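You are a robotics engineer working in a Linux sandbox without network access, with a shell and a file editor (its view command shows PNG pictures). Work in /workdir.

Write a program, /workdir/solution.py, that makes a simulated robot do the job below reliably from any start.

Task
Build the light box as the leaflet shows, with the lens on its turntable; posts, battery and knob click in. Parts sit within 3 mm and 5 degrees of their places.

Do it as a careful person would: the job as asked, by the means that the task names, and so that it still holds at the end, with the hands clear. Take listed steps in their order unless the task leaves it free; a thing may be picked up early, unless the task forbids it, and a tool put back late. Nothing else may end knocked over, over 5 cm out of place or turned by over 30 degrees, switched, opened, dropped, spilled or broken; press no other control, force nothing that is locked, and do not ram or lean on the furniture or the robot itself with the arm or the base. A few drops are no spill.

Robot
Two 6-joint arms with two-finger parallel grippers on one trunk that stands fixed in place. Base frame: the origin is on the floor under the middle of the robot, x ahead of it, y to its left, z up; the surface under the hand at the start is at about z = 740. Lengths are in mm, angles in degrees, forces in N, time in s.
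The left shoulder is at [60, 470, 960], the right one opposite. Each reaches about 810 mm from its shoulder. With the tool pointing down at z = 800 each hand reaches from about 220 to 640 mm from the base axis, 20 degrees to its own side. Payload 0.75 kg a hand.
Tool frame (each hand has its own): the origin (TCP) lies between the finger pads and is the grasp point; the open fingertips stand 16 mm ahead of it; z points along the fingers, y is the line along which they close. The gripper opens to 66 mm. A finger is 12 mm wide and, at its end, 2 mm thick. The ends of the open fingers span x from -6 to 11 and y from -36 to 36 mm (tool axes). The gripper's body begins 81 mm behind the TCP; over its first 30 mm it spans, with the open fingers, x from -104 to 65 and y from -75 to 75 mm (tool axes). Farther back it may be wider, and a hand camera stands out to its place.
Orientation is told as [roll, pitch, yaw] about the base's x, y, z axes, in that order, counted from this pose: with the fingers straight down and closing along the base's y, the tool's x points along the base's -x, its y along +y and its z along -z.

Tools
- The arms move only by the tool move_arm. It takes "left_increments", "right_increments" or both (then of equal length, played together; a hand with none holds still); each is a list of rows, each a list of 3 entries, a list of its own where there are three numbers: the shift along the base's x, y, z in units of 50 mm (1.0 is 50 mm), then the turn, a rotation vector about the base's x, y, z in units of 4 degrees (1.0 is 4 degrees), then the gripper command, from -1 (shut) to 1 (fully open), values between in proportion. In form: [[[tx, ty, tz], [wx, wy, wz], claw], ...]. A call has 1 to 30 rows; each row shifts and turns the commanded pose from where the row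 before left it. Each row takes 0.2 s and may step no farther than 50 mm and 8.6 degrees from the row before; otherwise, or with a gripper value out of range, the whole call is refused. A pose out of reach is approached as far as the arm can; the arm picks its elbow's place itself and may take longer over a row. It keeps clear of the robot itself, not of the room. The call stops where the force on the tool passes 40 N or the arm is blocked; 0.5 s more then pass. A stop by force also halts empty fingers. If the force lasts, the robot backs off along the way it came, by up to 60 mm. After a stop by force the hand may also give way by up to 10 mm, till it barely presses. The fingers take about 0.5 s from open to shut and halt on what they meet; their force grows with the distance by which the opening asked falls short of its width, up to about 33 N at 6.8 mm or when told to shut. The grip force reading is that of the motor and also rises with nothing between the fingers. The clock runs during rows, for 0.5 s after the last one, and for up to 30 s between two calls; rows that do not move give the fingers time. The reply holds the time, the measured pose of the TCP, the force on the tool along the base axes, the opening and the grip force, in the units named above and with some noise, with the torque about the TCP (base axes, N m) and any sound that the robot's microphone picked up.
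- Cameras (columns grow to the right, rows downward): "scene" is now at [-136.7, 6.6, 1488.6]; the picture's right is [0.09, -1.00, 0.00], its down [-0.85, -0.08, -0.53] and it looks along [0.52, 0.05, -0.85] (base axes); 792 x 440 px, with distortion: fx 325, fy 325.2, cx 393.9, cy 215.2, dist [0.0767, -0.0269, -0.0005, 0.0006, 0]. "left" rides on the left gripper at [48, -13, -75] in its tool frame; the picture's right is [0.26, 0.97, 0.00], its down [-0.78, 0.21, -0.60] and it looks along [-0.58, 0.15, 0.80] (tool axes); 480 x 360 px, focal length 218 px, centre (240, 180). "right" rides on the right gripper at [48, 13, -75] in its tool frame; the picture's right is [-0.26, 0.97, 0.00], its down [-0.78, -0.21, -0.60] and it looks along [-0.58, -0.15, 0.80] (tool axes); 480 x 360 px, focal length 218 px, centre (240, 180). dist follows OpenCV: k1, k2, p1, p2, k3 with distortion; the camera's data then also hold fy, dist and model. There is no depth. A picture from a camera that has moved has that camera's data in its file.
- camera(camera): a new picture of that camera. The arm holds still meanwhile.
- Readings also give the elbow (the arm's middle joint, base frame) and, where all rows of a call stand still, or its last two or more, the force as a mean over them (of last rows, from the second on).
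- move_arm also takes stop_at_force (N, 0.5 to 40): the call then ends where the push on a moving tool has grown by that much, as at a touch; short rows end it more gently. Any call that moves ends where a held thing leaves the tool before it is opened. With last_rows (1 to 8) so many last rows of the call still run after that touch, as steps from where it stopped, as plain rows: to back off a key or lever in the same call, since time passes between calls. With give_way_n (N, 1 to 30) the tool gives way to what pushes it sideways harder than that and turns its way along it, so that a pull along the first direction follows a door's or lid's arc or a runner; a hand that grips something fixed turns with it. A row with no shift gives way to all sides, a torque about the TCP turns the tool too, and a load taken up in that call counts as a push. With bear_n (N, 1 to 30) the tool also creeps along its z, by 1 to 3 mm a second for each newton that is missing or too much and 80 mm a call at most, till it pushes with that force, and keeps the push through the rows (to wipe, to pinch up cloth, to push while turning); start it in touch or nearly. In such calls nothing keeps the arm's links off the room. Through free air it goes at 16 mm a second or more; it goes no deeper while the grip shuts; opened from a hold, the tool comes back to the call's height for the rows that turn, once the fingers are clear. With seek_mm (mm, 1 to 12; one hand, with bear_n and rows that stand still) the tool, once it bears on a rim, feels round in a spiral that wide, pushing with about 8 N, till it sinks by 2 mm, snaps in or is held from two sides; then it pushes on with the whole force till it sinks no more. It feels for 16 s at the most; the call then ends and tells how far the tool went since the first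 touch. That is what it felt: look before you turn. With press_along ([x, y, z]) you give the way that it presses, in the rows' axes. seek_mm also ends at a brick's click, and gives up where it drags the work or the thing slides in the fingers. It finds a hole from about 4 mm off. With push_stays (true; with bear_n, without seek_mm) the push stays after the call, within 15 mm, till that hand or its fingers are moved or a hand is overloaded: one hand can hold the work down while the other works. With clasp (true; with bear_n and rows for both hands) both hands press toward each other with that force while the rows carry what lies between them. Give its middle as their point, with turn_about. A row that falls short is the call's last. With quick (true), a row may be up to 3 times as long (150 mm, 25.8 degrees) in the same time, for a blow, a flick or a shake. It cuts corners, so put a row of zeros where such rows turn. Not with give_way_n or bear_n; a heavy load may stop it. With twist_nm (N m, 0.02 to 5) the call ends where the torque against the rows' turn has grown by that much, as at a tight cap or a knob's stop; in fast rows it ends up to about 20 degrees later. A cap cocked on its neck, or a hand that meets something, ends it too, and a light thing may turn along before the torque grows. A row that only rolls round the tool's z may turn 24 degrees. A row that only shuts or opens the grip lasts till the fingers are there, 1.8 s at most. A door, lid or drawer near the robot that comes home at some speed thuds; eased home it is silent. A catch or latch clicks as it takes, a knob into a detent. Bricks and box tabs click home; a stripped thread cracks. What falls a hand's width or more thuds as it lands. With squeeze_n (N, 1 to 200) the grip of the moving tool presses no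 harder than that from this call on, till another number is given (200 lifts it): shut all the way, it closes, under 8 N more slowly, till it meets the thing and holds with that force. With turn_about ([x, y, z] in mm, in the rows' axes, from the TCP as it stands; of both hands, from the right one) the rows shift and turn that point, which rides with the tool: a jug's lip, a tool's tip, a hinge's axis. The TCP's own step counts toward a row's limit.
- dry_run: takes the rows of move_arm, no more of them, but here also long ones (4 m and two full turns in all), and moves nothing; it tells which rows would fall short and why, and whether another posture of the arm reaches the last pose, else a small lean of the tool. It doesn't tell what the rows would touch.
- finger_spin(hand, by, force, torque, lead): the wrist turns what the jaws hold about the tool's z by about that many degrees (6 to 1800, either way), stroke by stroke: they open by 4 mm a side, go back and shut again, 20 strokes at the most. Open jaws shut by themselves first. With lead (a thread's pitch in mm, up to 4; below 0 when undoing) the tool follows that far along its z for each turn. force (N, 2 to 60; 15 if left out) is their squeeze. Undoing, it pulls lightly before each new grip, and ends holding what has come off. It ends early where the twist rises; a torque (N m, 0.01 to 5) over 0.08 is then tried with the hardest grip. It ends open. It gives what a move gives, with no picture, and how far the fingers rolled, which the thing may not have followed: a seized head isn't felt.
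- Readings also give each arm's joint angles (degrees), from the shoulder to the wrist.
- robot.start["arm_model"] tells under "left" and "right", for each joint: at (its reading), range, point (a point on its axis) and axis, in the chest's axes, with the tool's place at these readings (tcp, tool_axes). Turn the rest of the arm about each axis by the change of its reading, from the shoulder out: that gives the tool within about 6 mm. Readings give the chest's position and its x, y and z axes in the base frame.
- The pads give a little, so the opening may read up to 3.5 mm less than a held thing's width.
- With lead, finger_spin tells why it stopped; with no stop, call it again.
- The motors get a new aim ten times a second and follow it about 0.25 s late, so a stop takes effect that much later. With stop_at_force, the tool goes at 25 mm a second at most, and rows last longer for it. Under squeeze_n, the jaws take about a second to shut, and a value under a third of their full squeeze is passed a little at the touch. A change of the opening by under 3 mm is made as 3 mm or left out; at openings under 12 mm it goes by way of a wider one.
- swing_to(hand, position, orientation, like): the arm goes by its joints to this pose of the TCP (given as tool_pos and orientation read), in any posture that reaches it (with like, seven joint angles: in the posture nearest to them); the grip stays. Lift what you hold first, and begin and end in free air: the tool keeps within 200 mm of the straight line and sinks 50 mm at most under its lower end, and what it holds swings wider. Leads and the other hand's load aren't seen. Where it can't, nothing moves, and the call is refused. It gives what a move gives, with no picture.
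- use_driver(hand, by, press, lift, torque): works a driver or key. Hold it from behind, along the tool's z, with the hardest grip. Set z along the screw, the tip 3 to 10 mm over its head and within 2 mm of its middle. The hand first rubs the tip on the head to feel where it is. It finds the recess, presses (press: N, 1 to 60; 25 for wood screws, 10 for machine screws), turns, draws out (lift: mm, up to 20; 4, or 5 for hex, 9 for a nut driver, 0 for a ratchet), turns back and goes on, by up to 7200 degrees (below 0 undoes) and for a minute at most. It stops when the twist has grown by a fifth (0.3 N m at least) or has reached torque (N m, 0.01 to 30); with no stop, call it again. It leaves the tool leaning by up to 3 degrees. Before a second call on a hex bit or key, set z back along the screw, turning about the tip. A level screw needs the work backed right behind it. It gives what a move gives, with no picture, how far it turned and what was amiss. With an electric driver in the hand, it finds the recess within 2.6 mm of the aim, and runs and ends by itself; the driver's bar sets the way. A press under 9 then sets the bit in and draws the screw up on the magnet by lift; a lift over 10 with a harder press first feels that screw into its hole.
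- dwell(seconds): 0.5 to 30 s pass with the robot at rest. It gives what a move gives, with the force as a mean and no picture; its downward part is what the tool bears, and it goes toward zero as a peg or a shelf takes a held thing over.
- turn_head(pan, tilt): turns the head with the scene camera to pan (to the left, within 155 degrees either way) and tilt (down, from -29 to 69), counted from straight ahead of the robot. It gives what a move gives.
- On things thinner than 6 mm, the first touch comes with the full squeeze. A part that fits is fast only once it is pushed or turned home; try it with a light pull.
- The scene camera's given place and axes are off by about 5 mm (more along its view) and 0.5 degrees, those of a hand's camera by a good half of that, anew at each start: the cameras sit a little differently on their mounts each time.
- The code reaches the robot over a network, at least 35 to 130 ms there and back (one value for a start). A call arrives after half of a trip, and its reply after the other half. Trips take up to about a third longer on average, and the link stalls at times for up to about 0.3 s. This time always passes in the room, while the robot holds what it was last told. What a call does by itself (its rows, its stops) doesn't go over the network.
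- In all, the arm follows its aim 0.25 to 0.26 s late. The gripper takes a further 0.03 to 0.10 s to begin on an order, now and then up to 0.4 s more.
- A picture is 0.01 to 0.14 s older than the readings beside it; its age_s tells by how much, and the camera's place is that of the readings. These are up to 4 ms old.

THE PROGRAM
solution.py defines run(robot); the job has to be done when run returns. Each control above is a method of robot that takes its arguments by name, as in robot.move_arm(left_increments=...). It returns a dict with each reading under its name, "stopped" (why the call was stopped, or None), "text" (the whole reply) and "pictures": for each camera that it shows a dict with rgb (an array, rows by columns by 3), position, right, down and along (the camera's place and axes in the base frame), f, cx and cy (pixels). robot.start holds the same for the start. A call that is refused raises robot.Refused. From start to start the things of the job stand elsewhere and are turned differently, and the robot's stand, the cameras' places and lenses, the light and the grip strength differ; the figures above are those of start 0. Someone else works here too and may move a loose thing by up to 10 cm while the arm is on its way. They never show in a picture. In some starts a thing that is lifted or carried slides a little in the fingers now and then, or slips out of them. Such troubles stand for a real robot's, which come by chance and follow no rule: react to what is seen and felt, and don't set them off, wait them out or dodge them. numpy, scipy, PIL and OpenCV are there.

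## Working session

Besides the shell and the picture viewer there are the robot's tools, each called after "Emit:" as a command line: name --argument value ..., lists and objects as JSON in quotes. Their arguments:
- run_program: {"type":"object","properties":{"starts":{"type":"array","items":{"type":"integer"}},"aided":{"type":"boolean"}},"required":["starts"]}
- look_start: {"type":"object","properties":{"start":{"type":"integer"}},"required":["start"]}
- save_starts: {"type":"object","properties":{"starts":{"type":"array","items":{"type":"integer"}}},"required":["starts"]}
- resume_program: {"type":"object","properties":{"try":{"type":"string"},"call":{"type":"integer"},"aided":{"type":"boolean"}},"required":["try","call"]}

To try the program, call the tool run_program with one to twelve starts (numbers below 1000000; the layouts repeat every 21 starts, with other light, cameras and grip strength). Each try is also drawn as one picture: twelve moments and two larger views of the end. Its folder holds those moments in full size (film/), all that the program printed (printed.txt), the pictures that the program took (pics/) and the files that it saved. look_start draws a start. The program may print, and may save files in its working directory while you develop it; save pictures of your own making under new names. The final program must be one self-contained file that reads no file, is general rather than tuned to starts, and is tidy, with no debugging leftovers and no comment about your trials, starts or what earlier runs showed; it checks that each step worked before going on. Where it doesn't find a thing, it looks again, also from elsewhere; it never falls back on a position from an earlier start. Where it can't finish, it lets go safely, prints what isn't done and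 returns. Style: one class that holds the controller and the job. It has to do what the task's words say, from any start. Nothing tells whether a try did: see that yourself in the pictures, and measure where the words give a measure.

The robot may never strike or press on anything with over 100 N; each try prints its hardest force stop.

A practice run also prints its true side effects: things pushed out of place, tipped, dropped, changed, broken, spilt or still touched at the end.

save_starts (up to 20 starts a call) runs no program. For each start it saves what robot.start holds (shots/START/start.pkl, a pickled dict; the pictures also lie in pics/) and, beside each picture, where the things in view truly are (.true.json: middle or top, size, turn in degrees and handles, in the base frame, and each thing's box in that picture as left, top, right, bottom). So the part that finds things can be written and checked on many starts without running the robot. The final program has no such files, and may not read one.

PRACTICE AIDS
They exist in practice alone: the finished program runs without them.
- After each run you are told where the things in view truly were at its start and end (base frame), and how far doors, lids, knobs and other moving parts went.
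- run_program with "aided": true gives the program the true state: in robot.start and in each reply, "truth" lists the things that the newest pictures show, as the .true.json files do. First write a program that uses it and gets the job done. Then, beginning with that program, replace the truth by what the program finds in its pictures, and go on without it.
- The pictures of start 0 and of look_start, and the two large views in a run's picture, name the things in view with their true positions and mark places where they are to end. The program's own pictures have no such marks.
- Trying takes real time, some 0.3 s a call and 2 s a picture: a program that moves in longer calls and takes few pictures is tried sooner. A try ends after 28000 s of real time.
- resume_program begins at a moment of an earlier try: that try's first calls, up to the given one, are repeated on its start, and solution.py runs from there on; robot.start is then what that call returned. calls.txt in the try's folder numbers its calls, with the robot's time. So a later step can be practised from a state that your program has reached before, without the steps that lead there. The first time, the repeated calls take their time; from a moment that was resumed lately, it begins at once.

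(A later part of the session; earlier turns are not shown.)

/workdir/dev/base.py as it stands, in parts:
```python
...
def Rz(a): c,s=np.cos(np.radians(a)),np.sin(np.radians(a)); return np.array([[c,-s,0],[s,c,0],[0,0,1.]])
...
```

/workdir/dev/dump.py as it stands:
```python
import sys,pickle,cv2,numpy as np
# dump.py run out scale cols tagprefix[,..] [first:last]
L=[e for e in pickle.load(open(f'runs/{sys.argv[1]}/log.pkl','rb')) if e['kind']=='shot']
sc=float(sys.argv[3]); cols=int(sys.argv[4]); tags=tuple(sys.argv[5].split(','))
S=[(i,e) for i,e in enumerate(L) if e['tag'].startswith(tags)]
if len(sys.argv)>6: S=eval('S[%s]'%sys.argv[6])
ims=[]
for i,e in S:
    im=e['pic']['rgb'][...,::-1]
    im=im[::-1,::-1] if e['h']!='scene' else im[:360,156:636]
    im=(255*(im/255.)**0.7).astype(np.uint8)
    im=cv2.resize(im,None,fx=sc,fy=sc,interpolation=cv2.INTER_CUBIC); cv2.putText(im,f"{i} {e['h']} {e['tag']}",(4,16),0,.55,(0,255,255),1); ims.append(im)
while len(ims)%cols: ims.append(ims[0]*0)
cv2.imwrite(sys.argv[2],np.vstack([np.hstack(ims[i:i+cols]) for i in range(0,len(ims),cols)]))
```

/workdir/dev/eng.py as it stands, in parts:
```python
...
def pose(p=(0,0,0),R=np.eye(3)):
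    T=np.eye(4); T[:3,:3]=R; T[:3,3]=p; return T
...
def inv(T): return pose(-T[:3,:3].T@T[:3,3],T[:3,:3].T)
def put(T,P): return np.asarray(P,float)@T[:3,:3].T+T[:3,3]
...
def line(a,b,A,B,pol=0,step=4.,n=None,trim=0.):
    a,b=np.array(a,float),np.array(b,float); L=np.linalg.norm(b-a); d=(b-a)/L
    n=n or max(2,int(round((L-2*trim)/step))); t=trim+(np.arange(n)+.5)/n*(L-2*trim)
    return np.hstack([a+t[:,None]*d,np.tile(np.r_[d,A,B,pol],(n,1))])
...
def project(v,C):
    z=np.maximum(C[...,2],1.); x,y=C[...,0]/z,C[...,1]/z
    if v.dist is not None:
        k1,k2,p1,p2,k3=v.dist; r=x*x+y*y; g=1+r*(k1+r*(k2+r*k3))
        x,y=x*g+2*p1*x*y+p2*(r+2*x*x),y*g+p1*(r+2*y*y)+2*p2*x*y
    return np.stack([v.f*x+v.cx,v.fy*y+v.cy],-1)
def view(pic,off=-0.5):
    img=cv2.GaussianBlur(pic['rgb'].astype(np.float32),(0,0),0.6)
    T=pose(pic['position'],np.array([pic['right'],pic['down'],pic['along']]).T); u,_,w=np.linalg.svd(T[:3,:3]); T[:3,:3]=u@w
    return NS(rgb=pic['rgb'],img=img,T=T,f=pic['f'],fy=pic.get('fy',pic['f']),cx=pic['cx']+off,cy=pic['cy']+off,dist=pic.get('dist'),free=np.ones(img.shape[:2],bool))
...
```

View /workdir/pics/a.png

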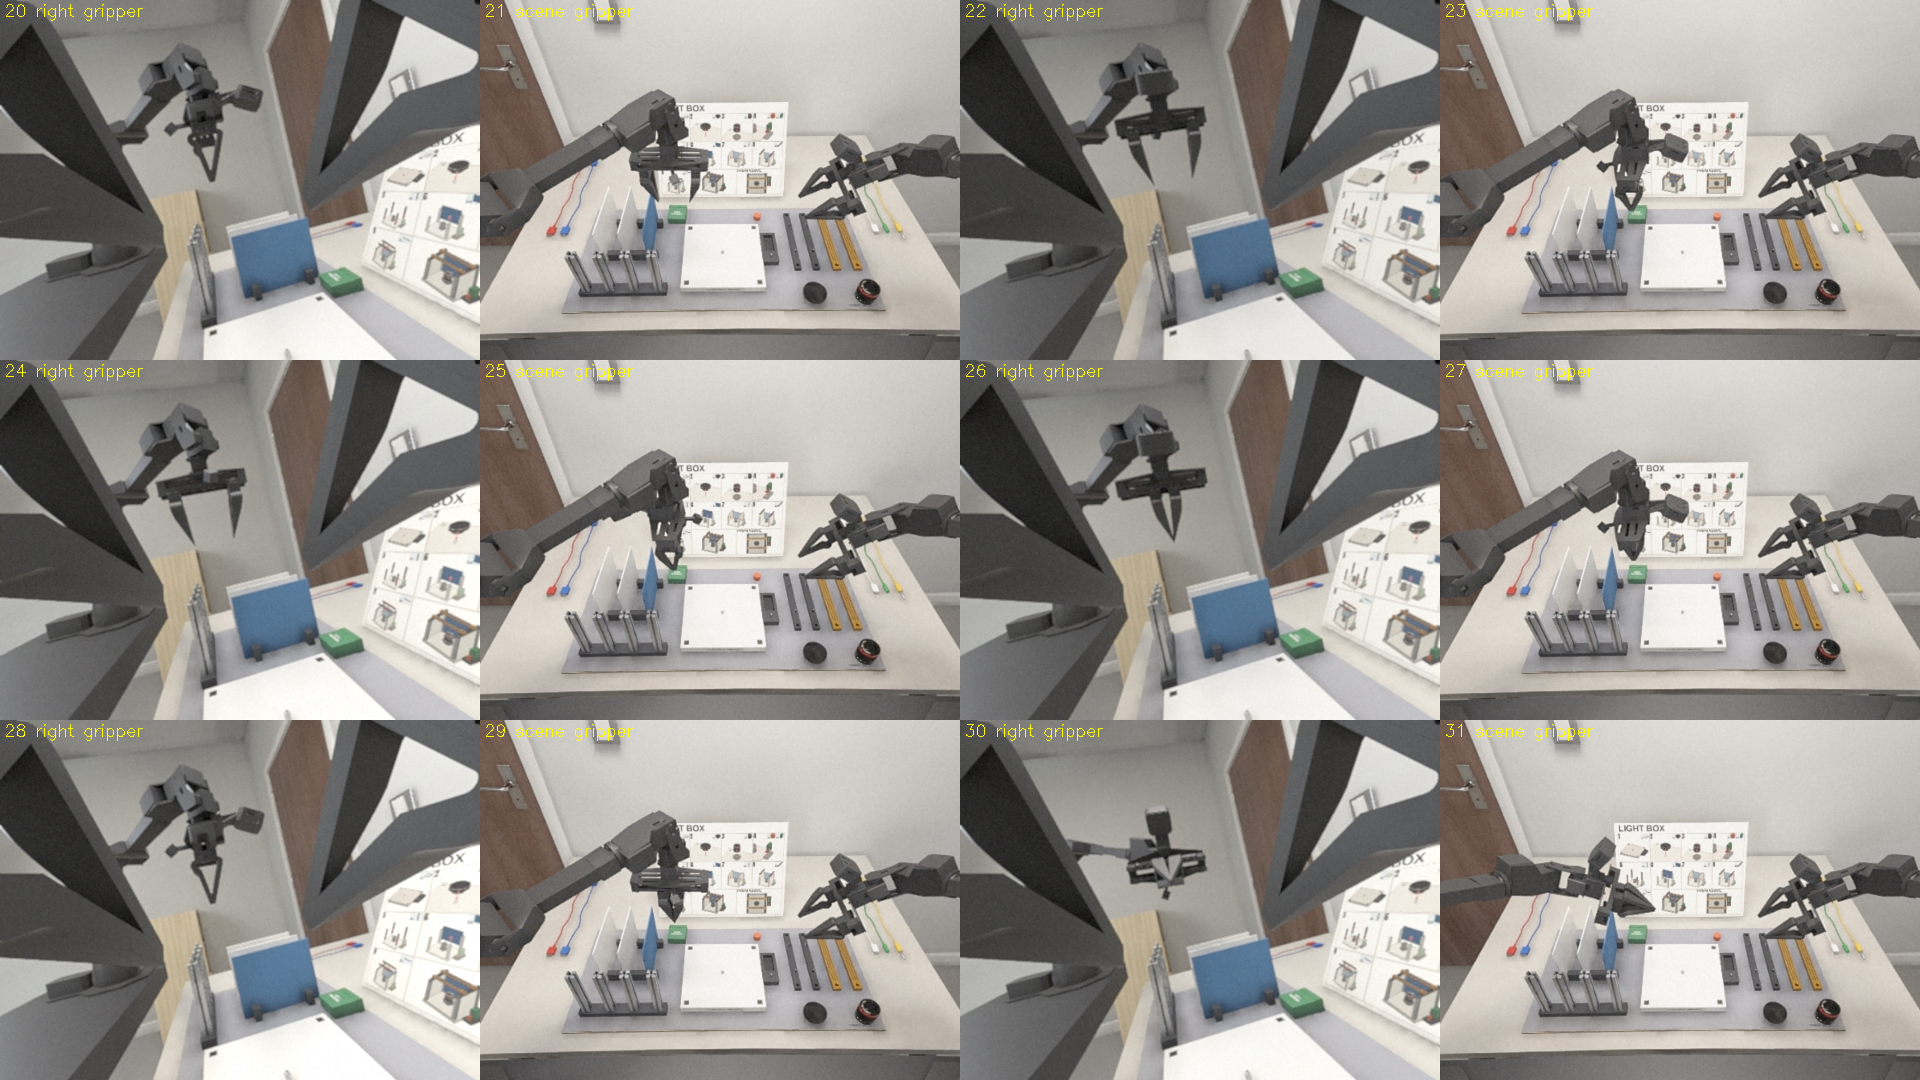

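View /workdir/pics/b.png

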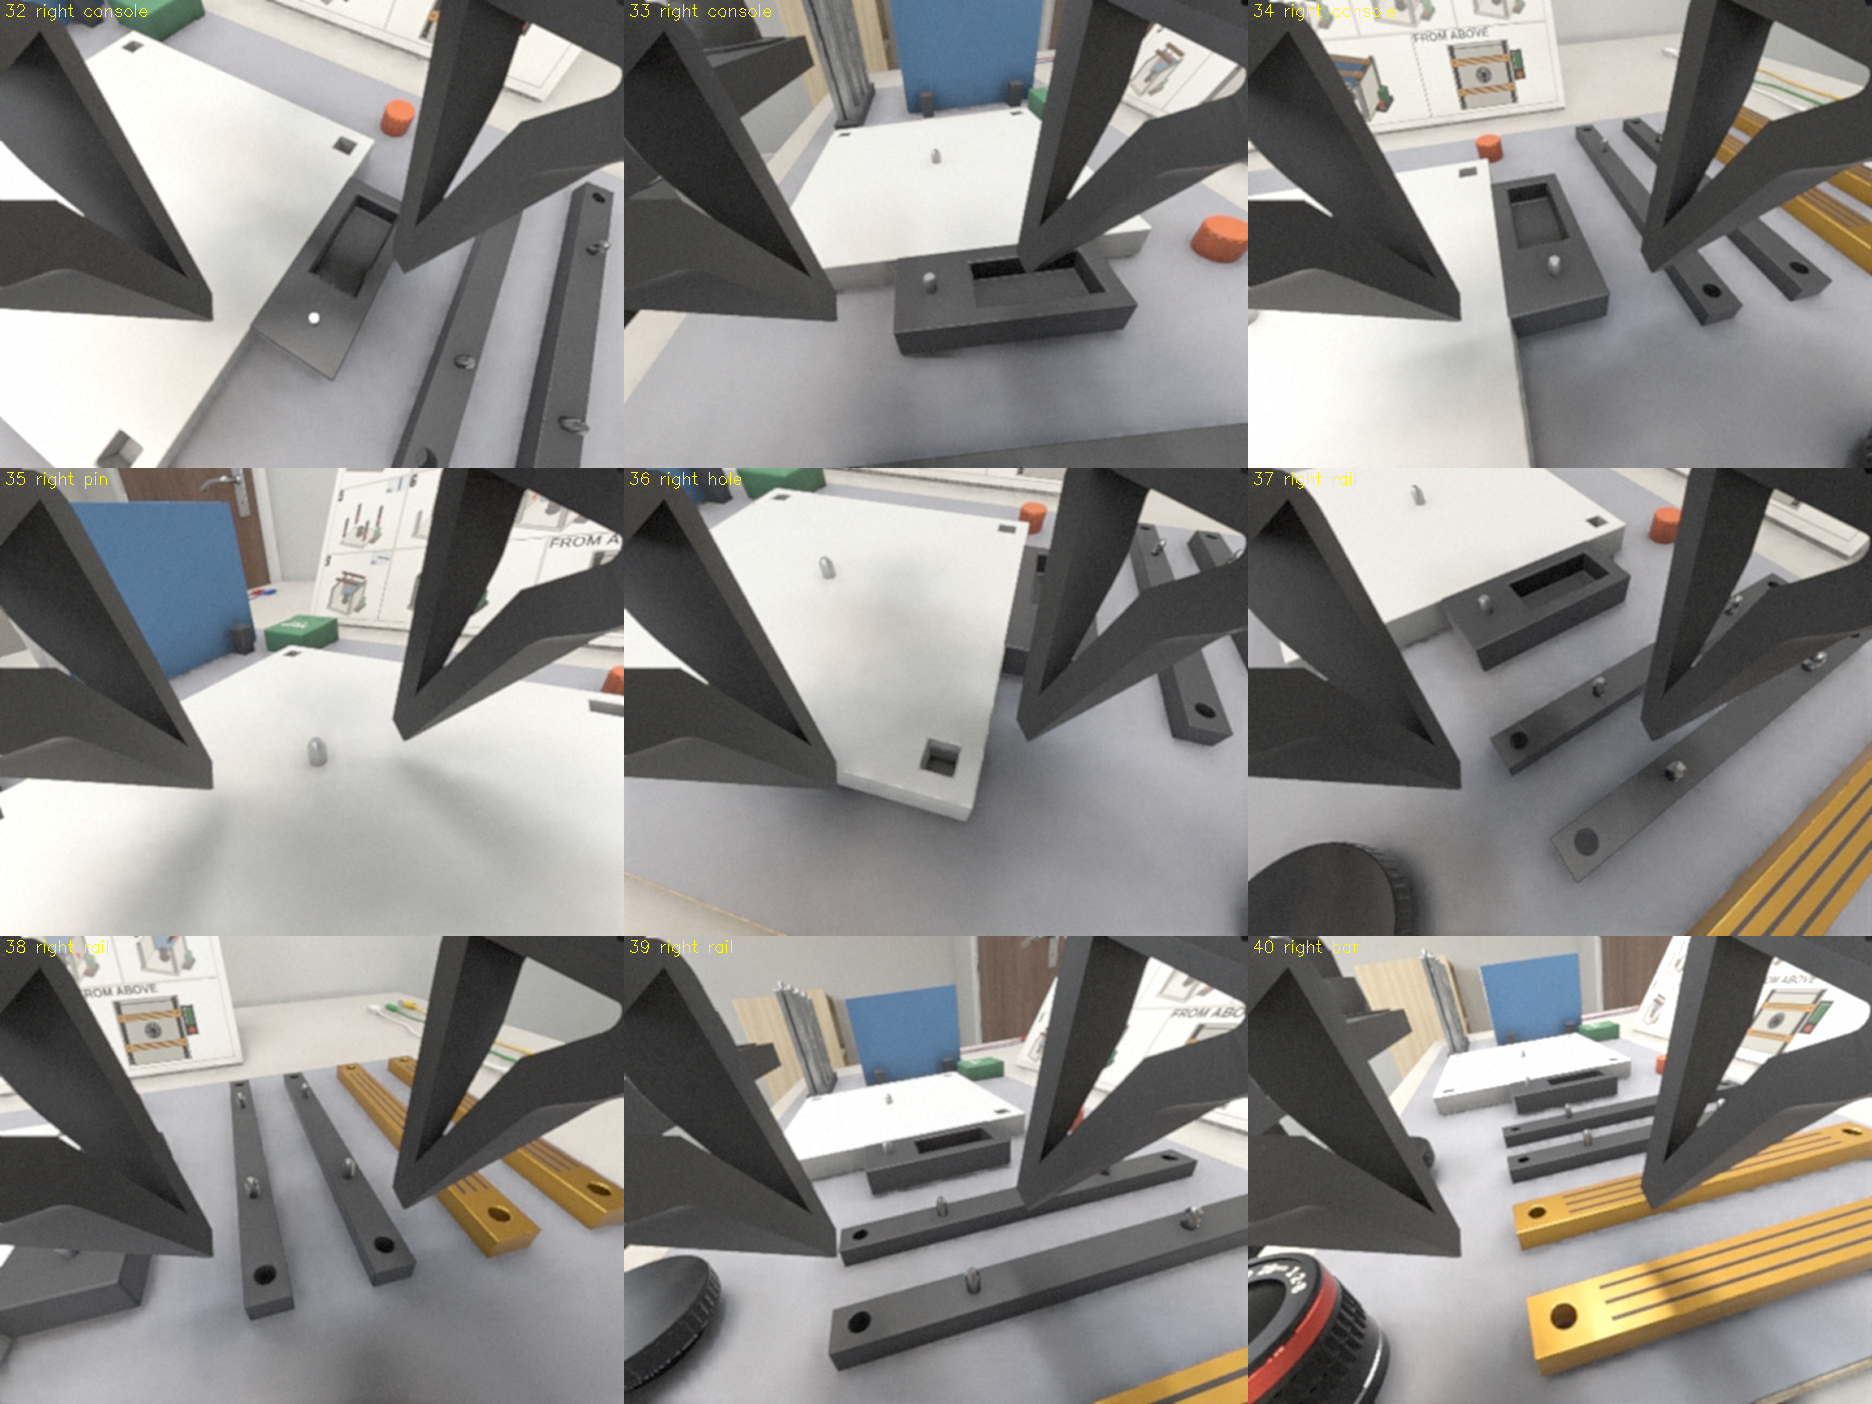

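```bash
cd /workdir; cat > dev/ortho.py <<'E'
import sys; sys.path.insert(0,'/workdir/dev')
from base import *
from eng import *
np.set_printoptions(precision=2,suppress=True,linewidth=200)
def shots(run): return [e for e in pickle.load(open(f'runs/{run}/log.pkl','rb')) if e['kind']=='shot']
def ortho(e,Tp,xr,yr,ppm=3,grid=10,gamma=.6,label=''):
    v=view(e['pic']); xs=np.arange(xr[0],xr[1],1/ppm); ys=np.arange(yr[1],yr[0],-1/ppm); X,Y=np.meshgrid(xs,ys)
    uv=project(v,put(inv(e['T'])@Tp,np.dstack([X,Y,0*X]))).astype(np.float32)
    im=cv2.remap(v.rgb[...,::-1],uv,None,cv2.INTER_CUBIC); im=(255*(im/255.)**gamma).astype(np.uint8); o=im.copy()
    for x in range(int(np.ceil(xr[0]/grid))*grid,int(xr[1]),grid):
        u=int(round((x-xr[0])*ppm)); cv2.line(o,(u,0),(u,9999),(0,0,255) if x%(5*grid)==0 else (255,200,0),1)
    for y in range(int(np.ceil(yr[0]/grid))*grid,int(yr[1]),grid):
        u=int(round((yr[1]-y)*ppm)); cv2.line(o,(0,u),(9999,u),(0,0,255) if y%(5*grid)==0 else (255,200,0),1)
    im=cv2.addWeighted(im,.7,o,.3,0)
    for x in range(int(np.ceil(xr[0]/grid/5))*grid*5,int(xr[1]),grid*5): cv2.putText(im,str(x),(int((x-xr[0])*ppm)+2,12),0,.45,(0,0,255),1)
    for y in range(int(np.ceil(yr[0]/grid/5))*grid*5,int(yr[1]),grid*5): cv2.putText(im,str(y),(2,int((yr[1]-y)*ppm)-2),0,.45,(0,0,255),1)
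    cv2.putText(im,label,(40,30),0,.5,(0,160,0),2)
    return im
def tile(ims,cols,out):
    H=max(i.shape[0] for i in ims); W=max(i.shape[1] for i in ims)
    ims=[cv2.copyMakeBorder(i,0,H-i.shape[0]+4,0,W-i.shape[1]+4,0) for i in ims]
    while len(ims)%cols: ims.append(ims[0]*0)
    cv2.imwrite(out,np.vstack([np.hstack(ims[i:i+cols]) for i in range(0,len(ims),cols)]))
XZ=pose(R=np.array([[1,0,0],[0,0,-1.],[0,1,0]])); YZ=pose(R=np.array([[0,0,1.],[1,0,0],[0,1,0]]))
E
python3 - <<'E'
import sys; sys.path.insert(0,'dev')
from ortho import *
L=shots('006_start0')
ims=[ortho(L[28],L[28]['hands']['left']@XZ,(-130,100),(-260,30),2.6,label='side shut'),ortho(L[22],L[22]['hands']['left']@YZ,(-100,100),(-260,30),2.6,label='front open'),ortho(L[26],L[26]['hands']['left']@YZ,(-100,100),(-260,30),2.6,label='front shut')]
tile(ims,3,'pics/a.png')
E
python3 dev/dump.py 006_start0 pics/b.png 1.3 3 turn,lens,knob,post;  python3 dev/dump.py 006_start21 pics/c.png 1 4 turn,lens :8
```

```text
(no output)
```

View /workdir/pics/a.png

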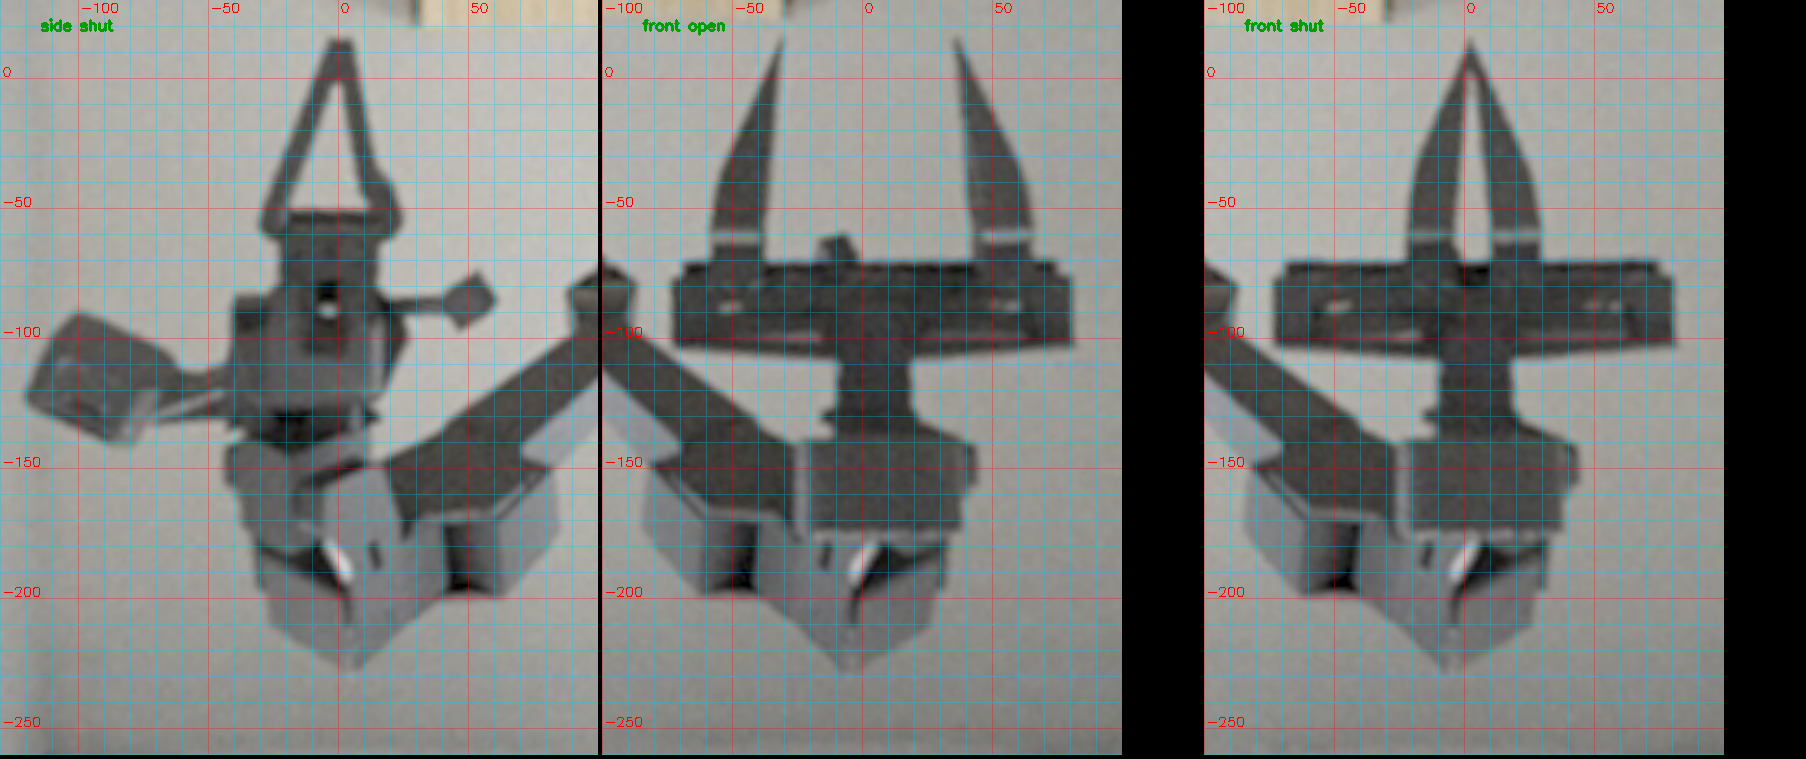

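View /workdir/pics/b.png

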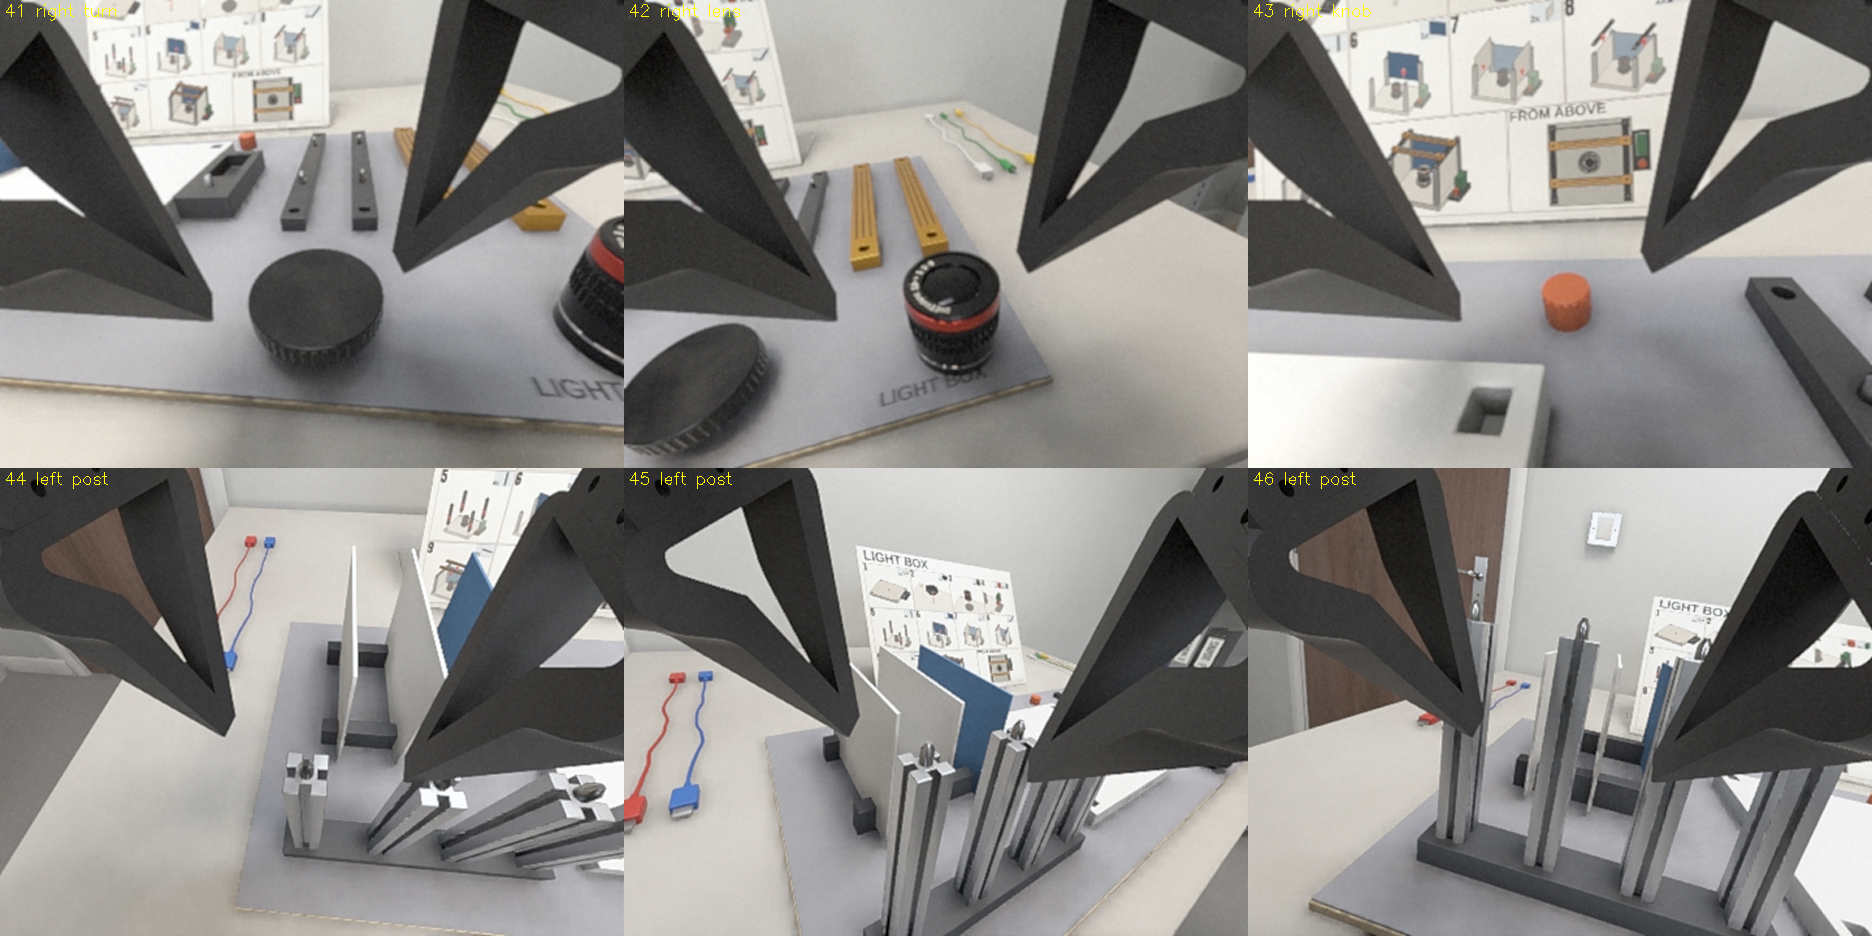

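View /workdir/pics/c.png

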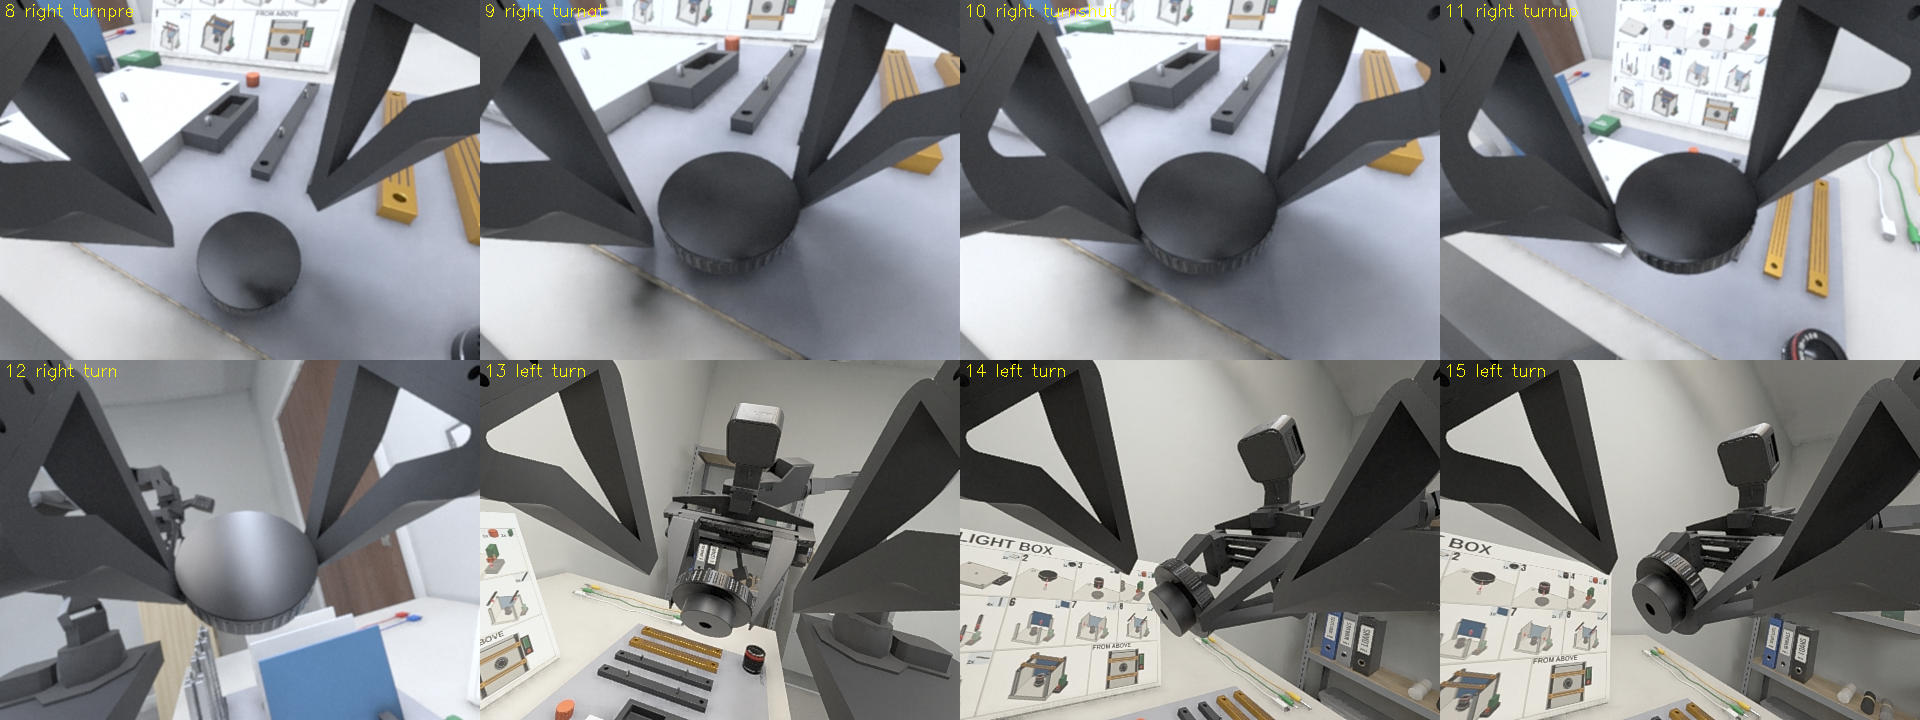

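```bash
cd /workdir
python3 - <<'E'
import sys; sys.path.insert(0,'dev')
from ortho import *
L=shots('006_start0')
ims=[]
for i in (32,33,34,37): ims.append(ortho(L[i],pose([440,-15,766]),(-70,70),(-170,-100),6,5,label=f'{i} z766'))
for i in (37,38,39,32): ims.append(ortho(L[i],pose([500,-245,760]),(-115,25),(-45,45),6,5,label=f'{i} z760'))
tile(ims,2,'pics/a.png')
ims=[]
for i,y in ((44,330),(45,330),(45,270)): ims.append(ortho(L[i],pose([335,y,905]),(-20,20),(-20,20),14,2,label=f'{i} z905'))
for i,y in ((46,270),(45,330)): ims.append(ortho(L[i],pose([335,y,905])@YZ,(-20,20),(-20,20),14,2,label=f'{i} z905'))
ims.append(ortho(L[35],pose([440,-15,768],Rz(50))@YZ,(-20,20),(-20,20),14,2,label=f'pin'))
tile(ims,3,'pics/b.png')
E
```

```text
(no output)
```

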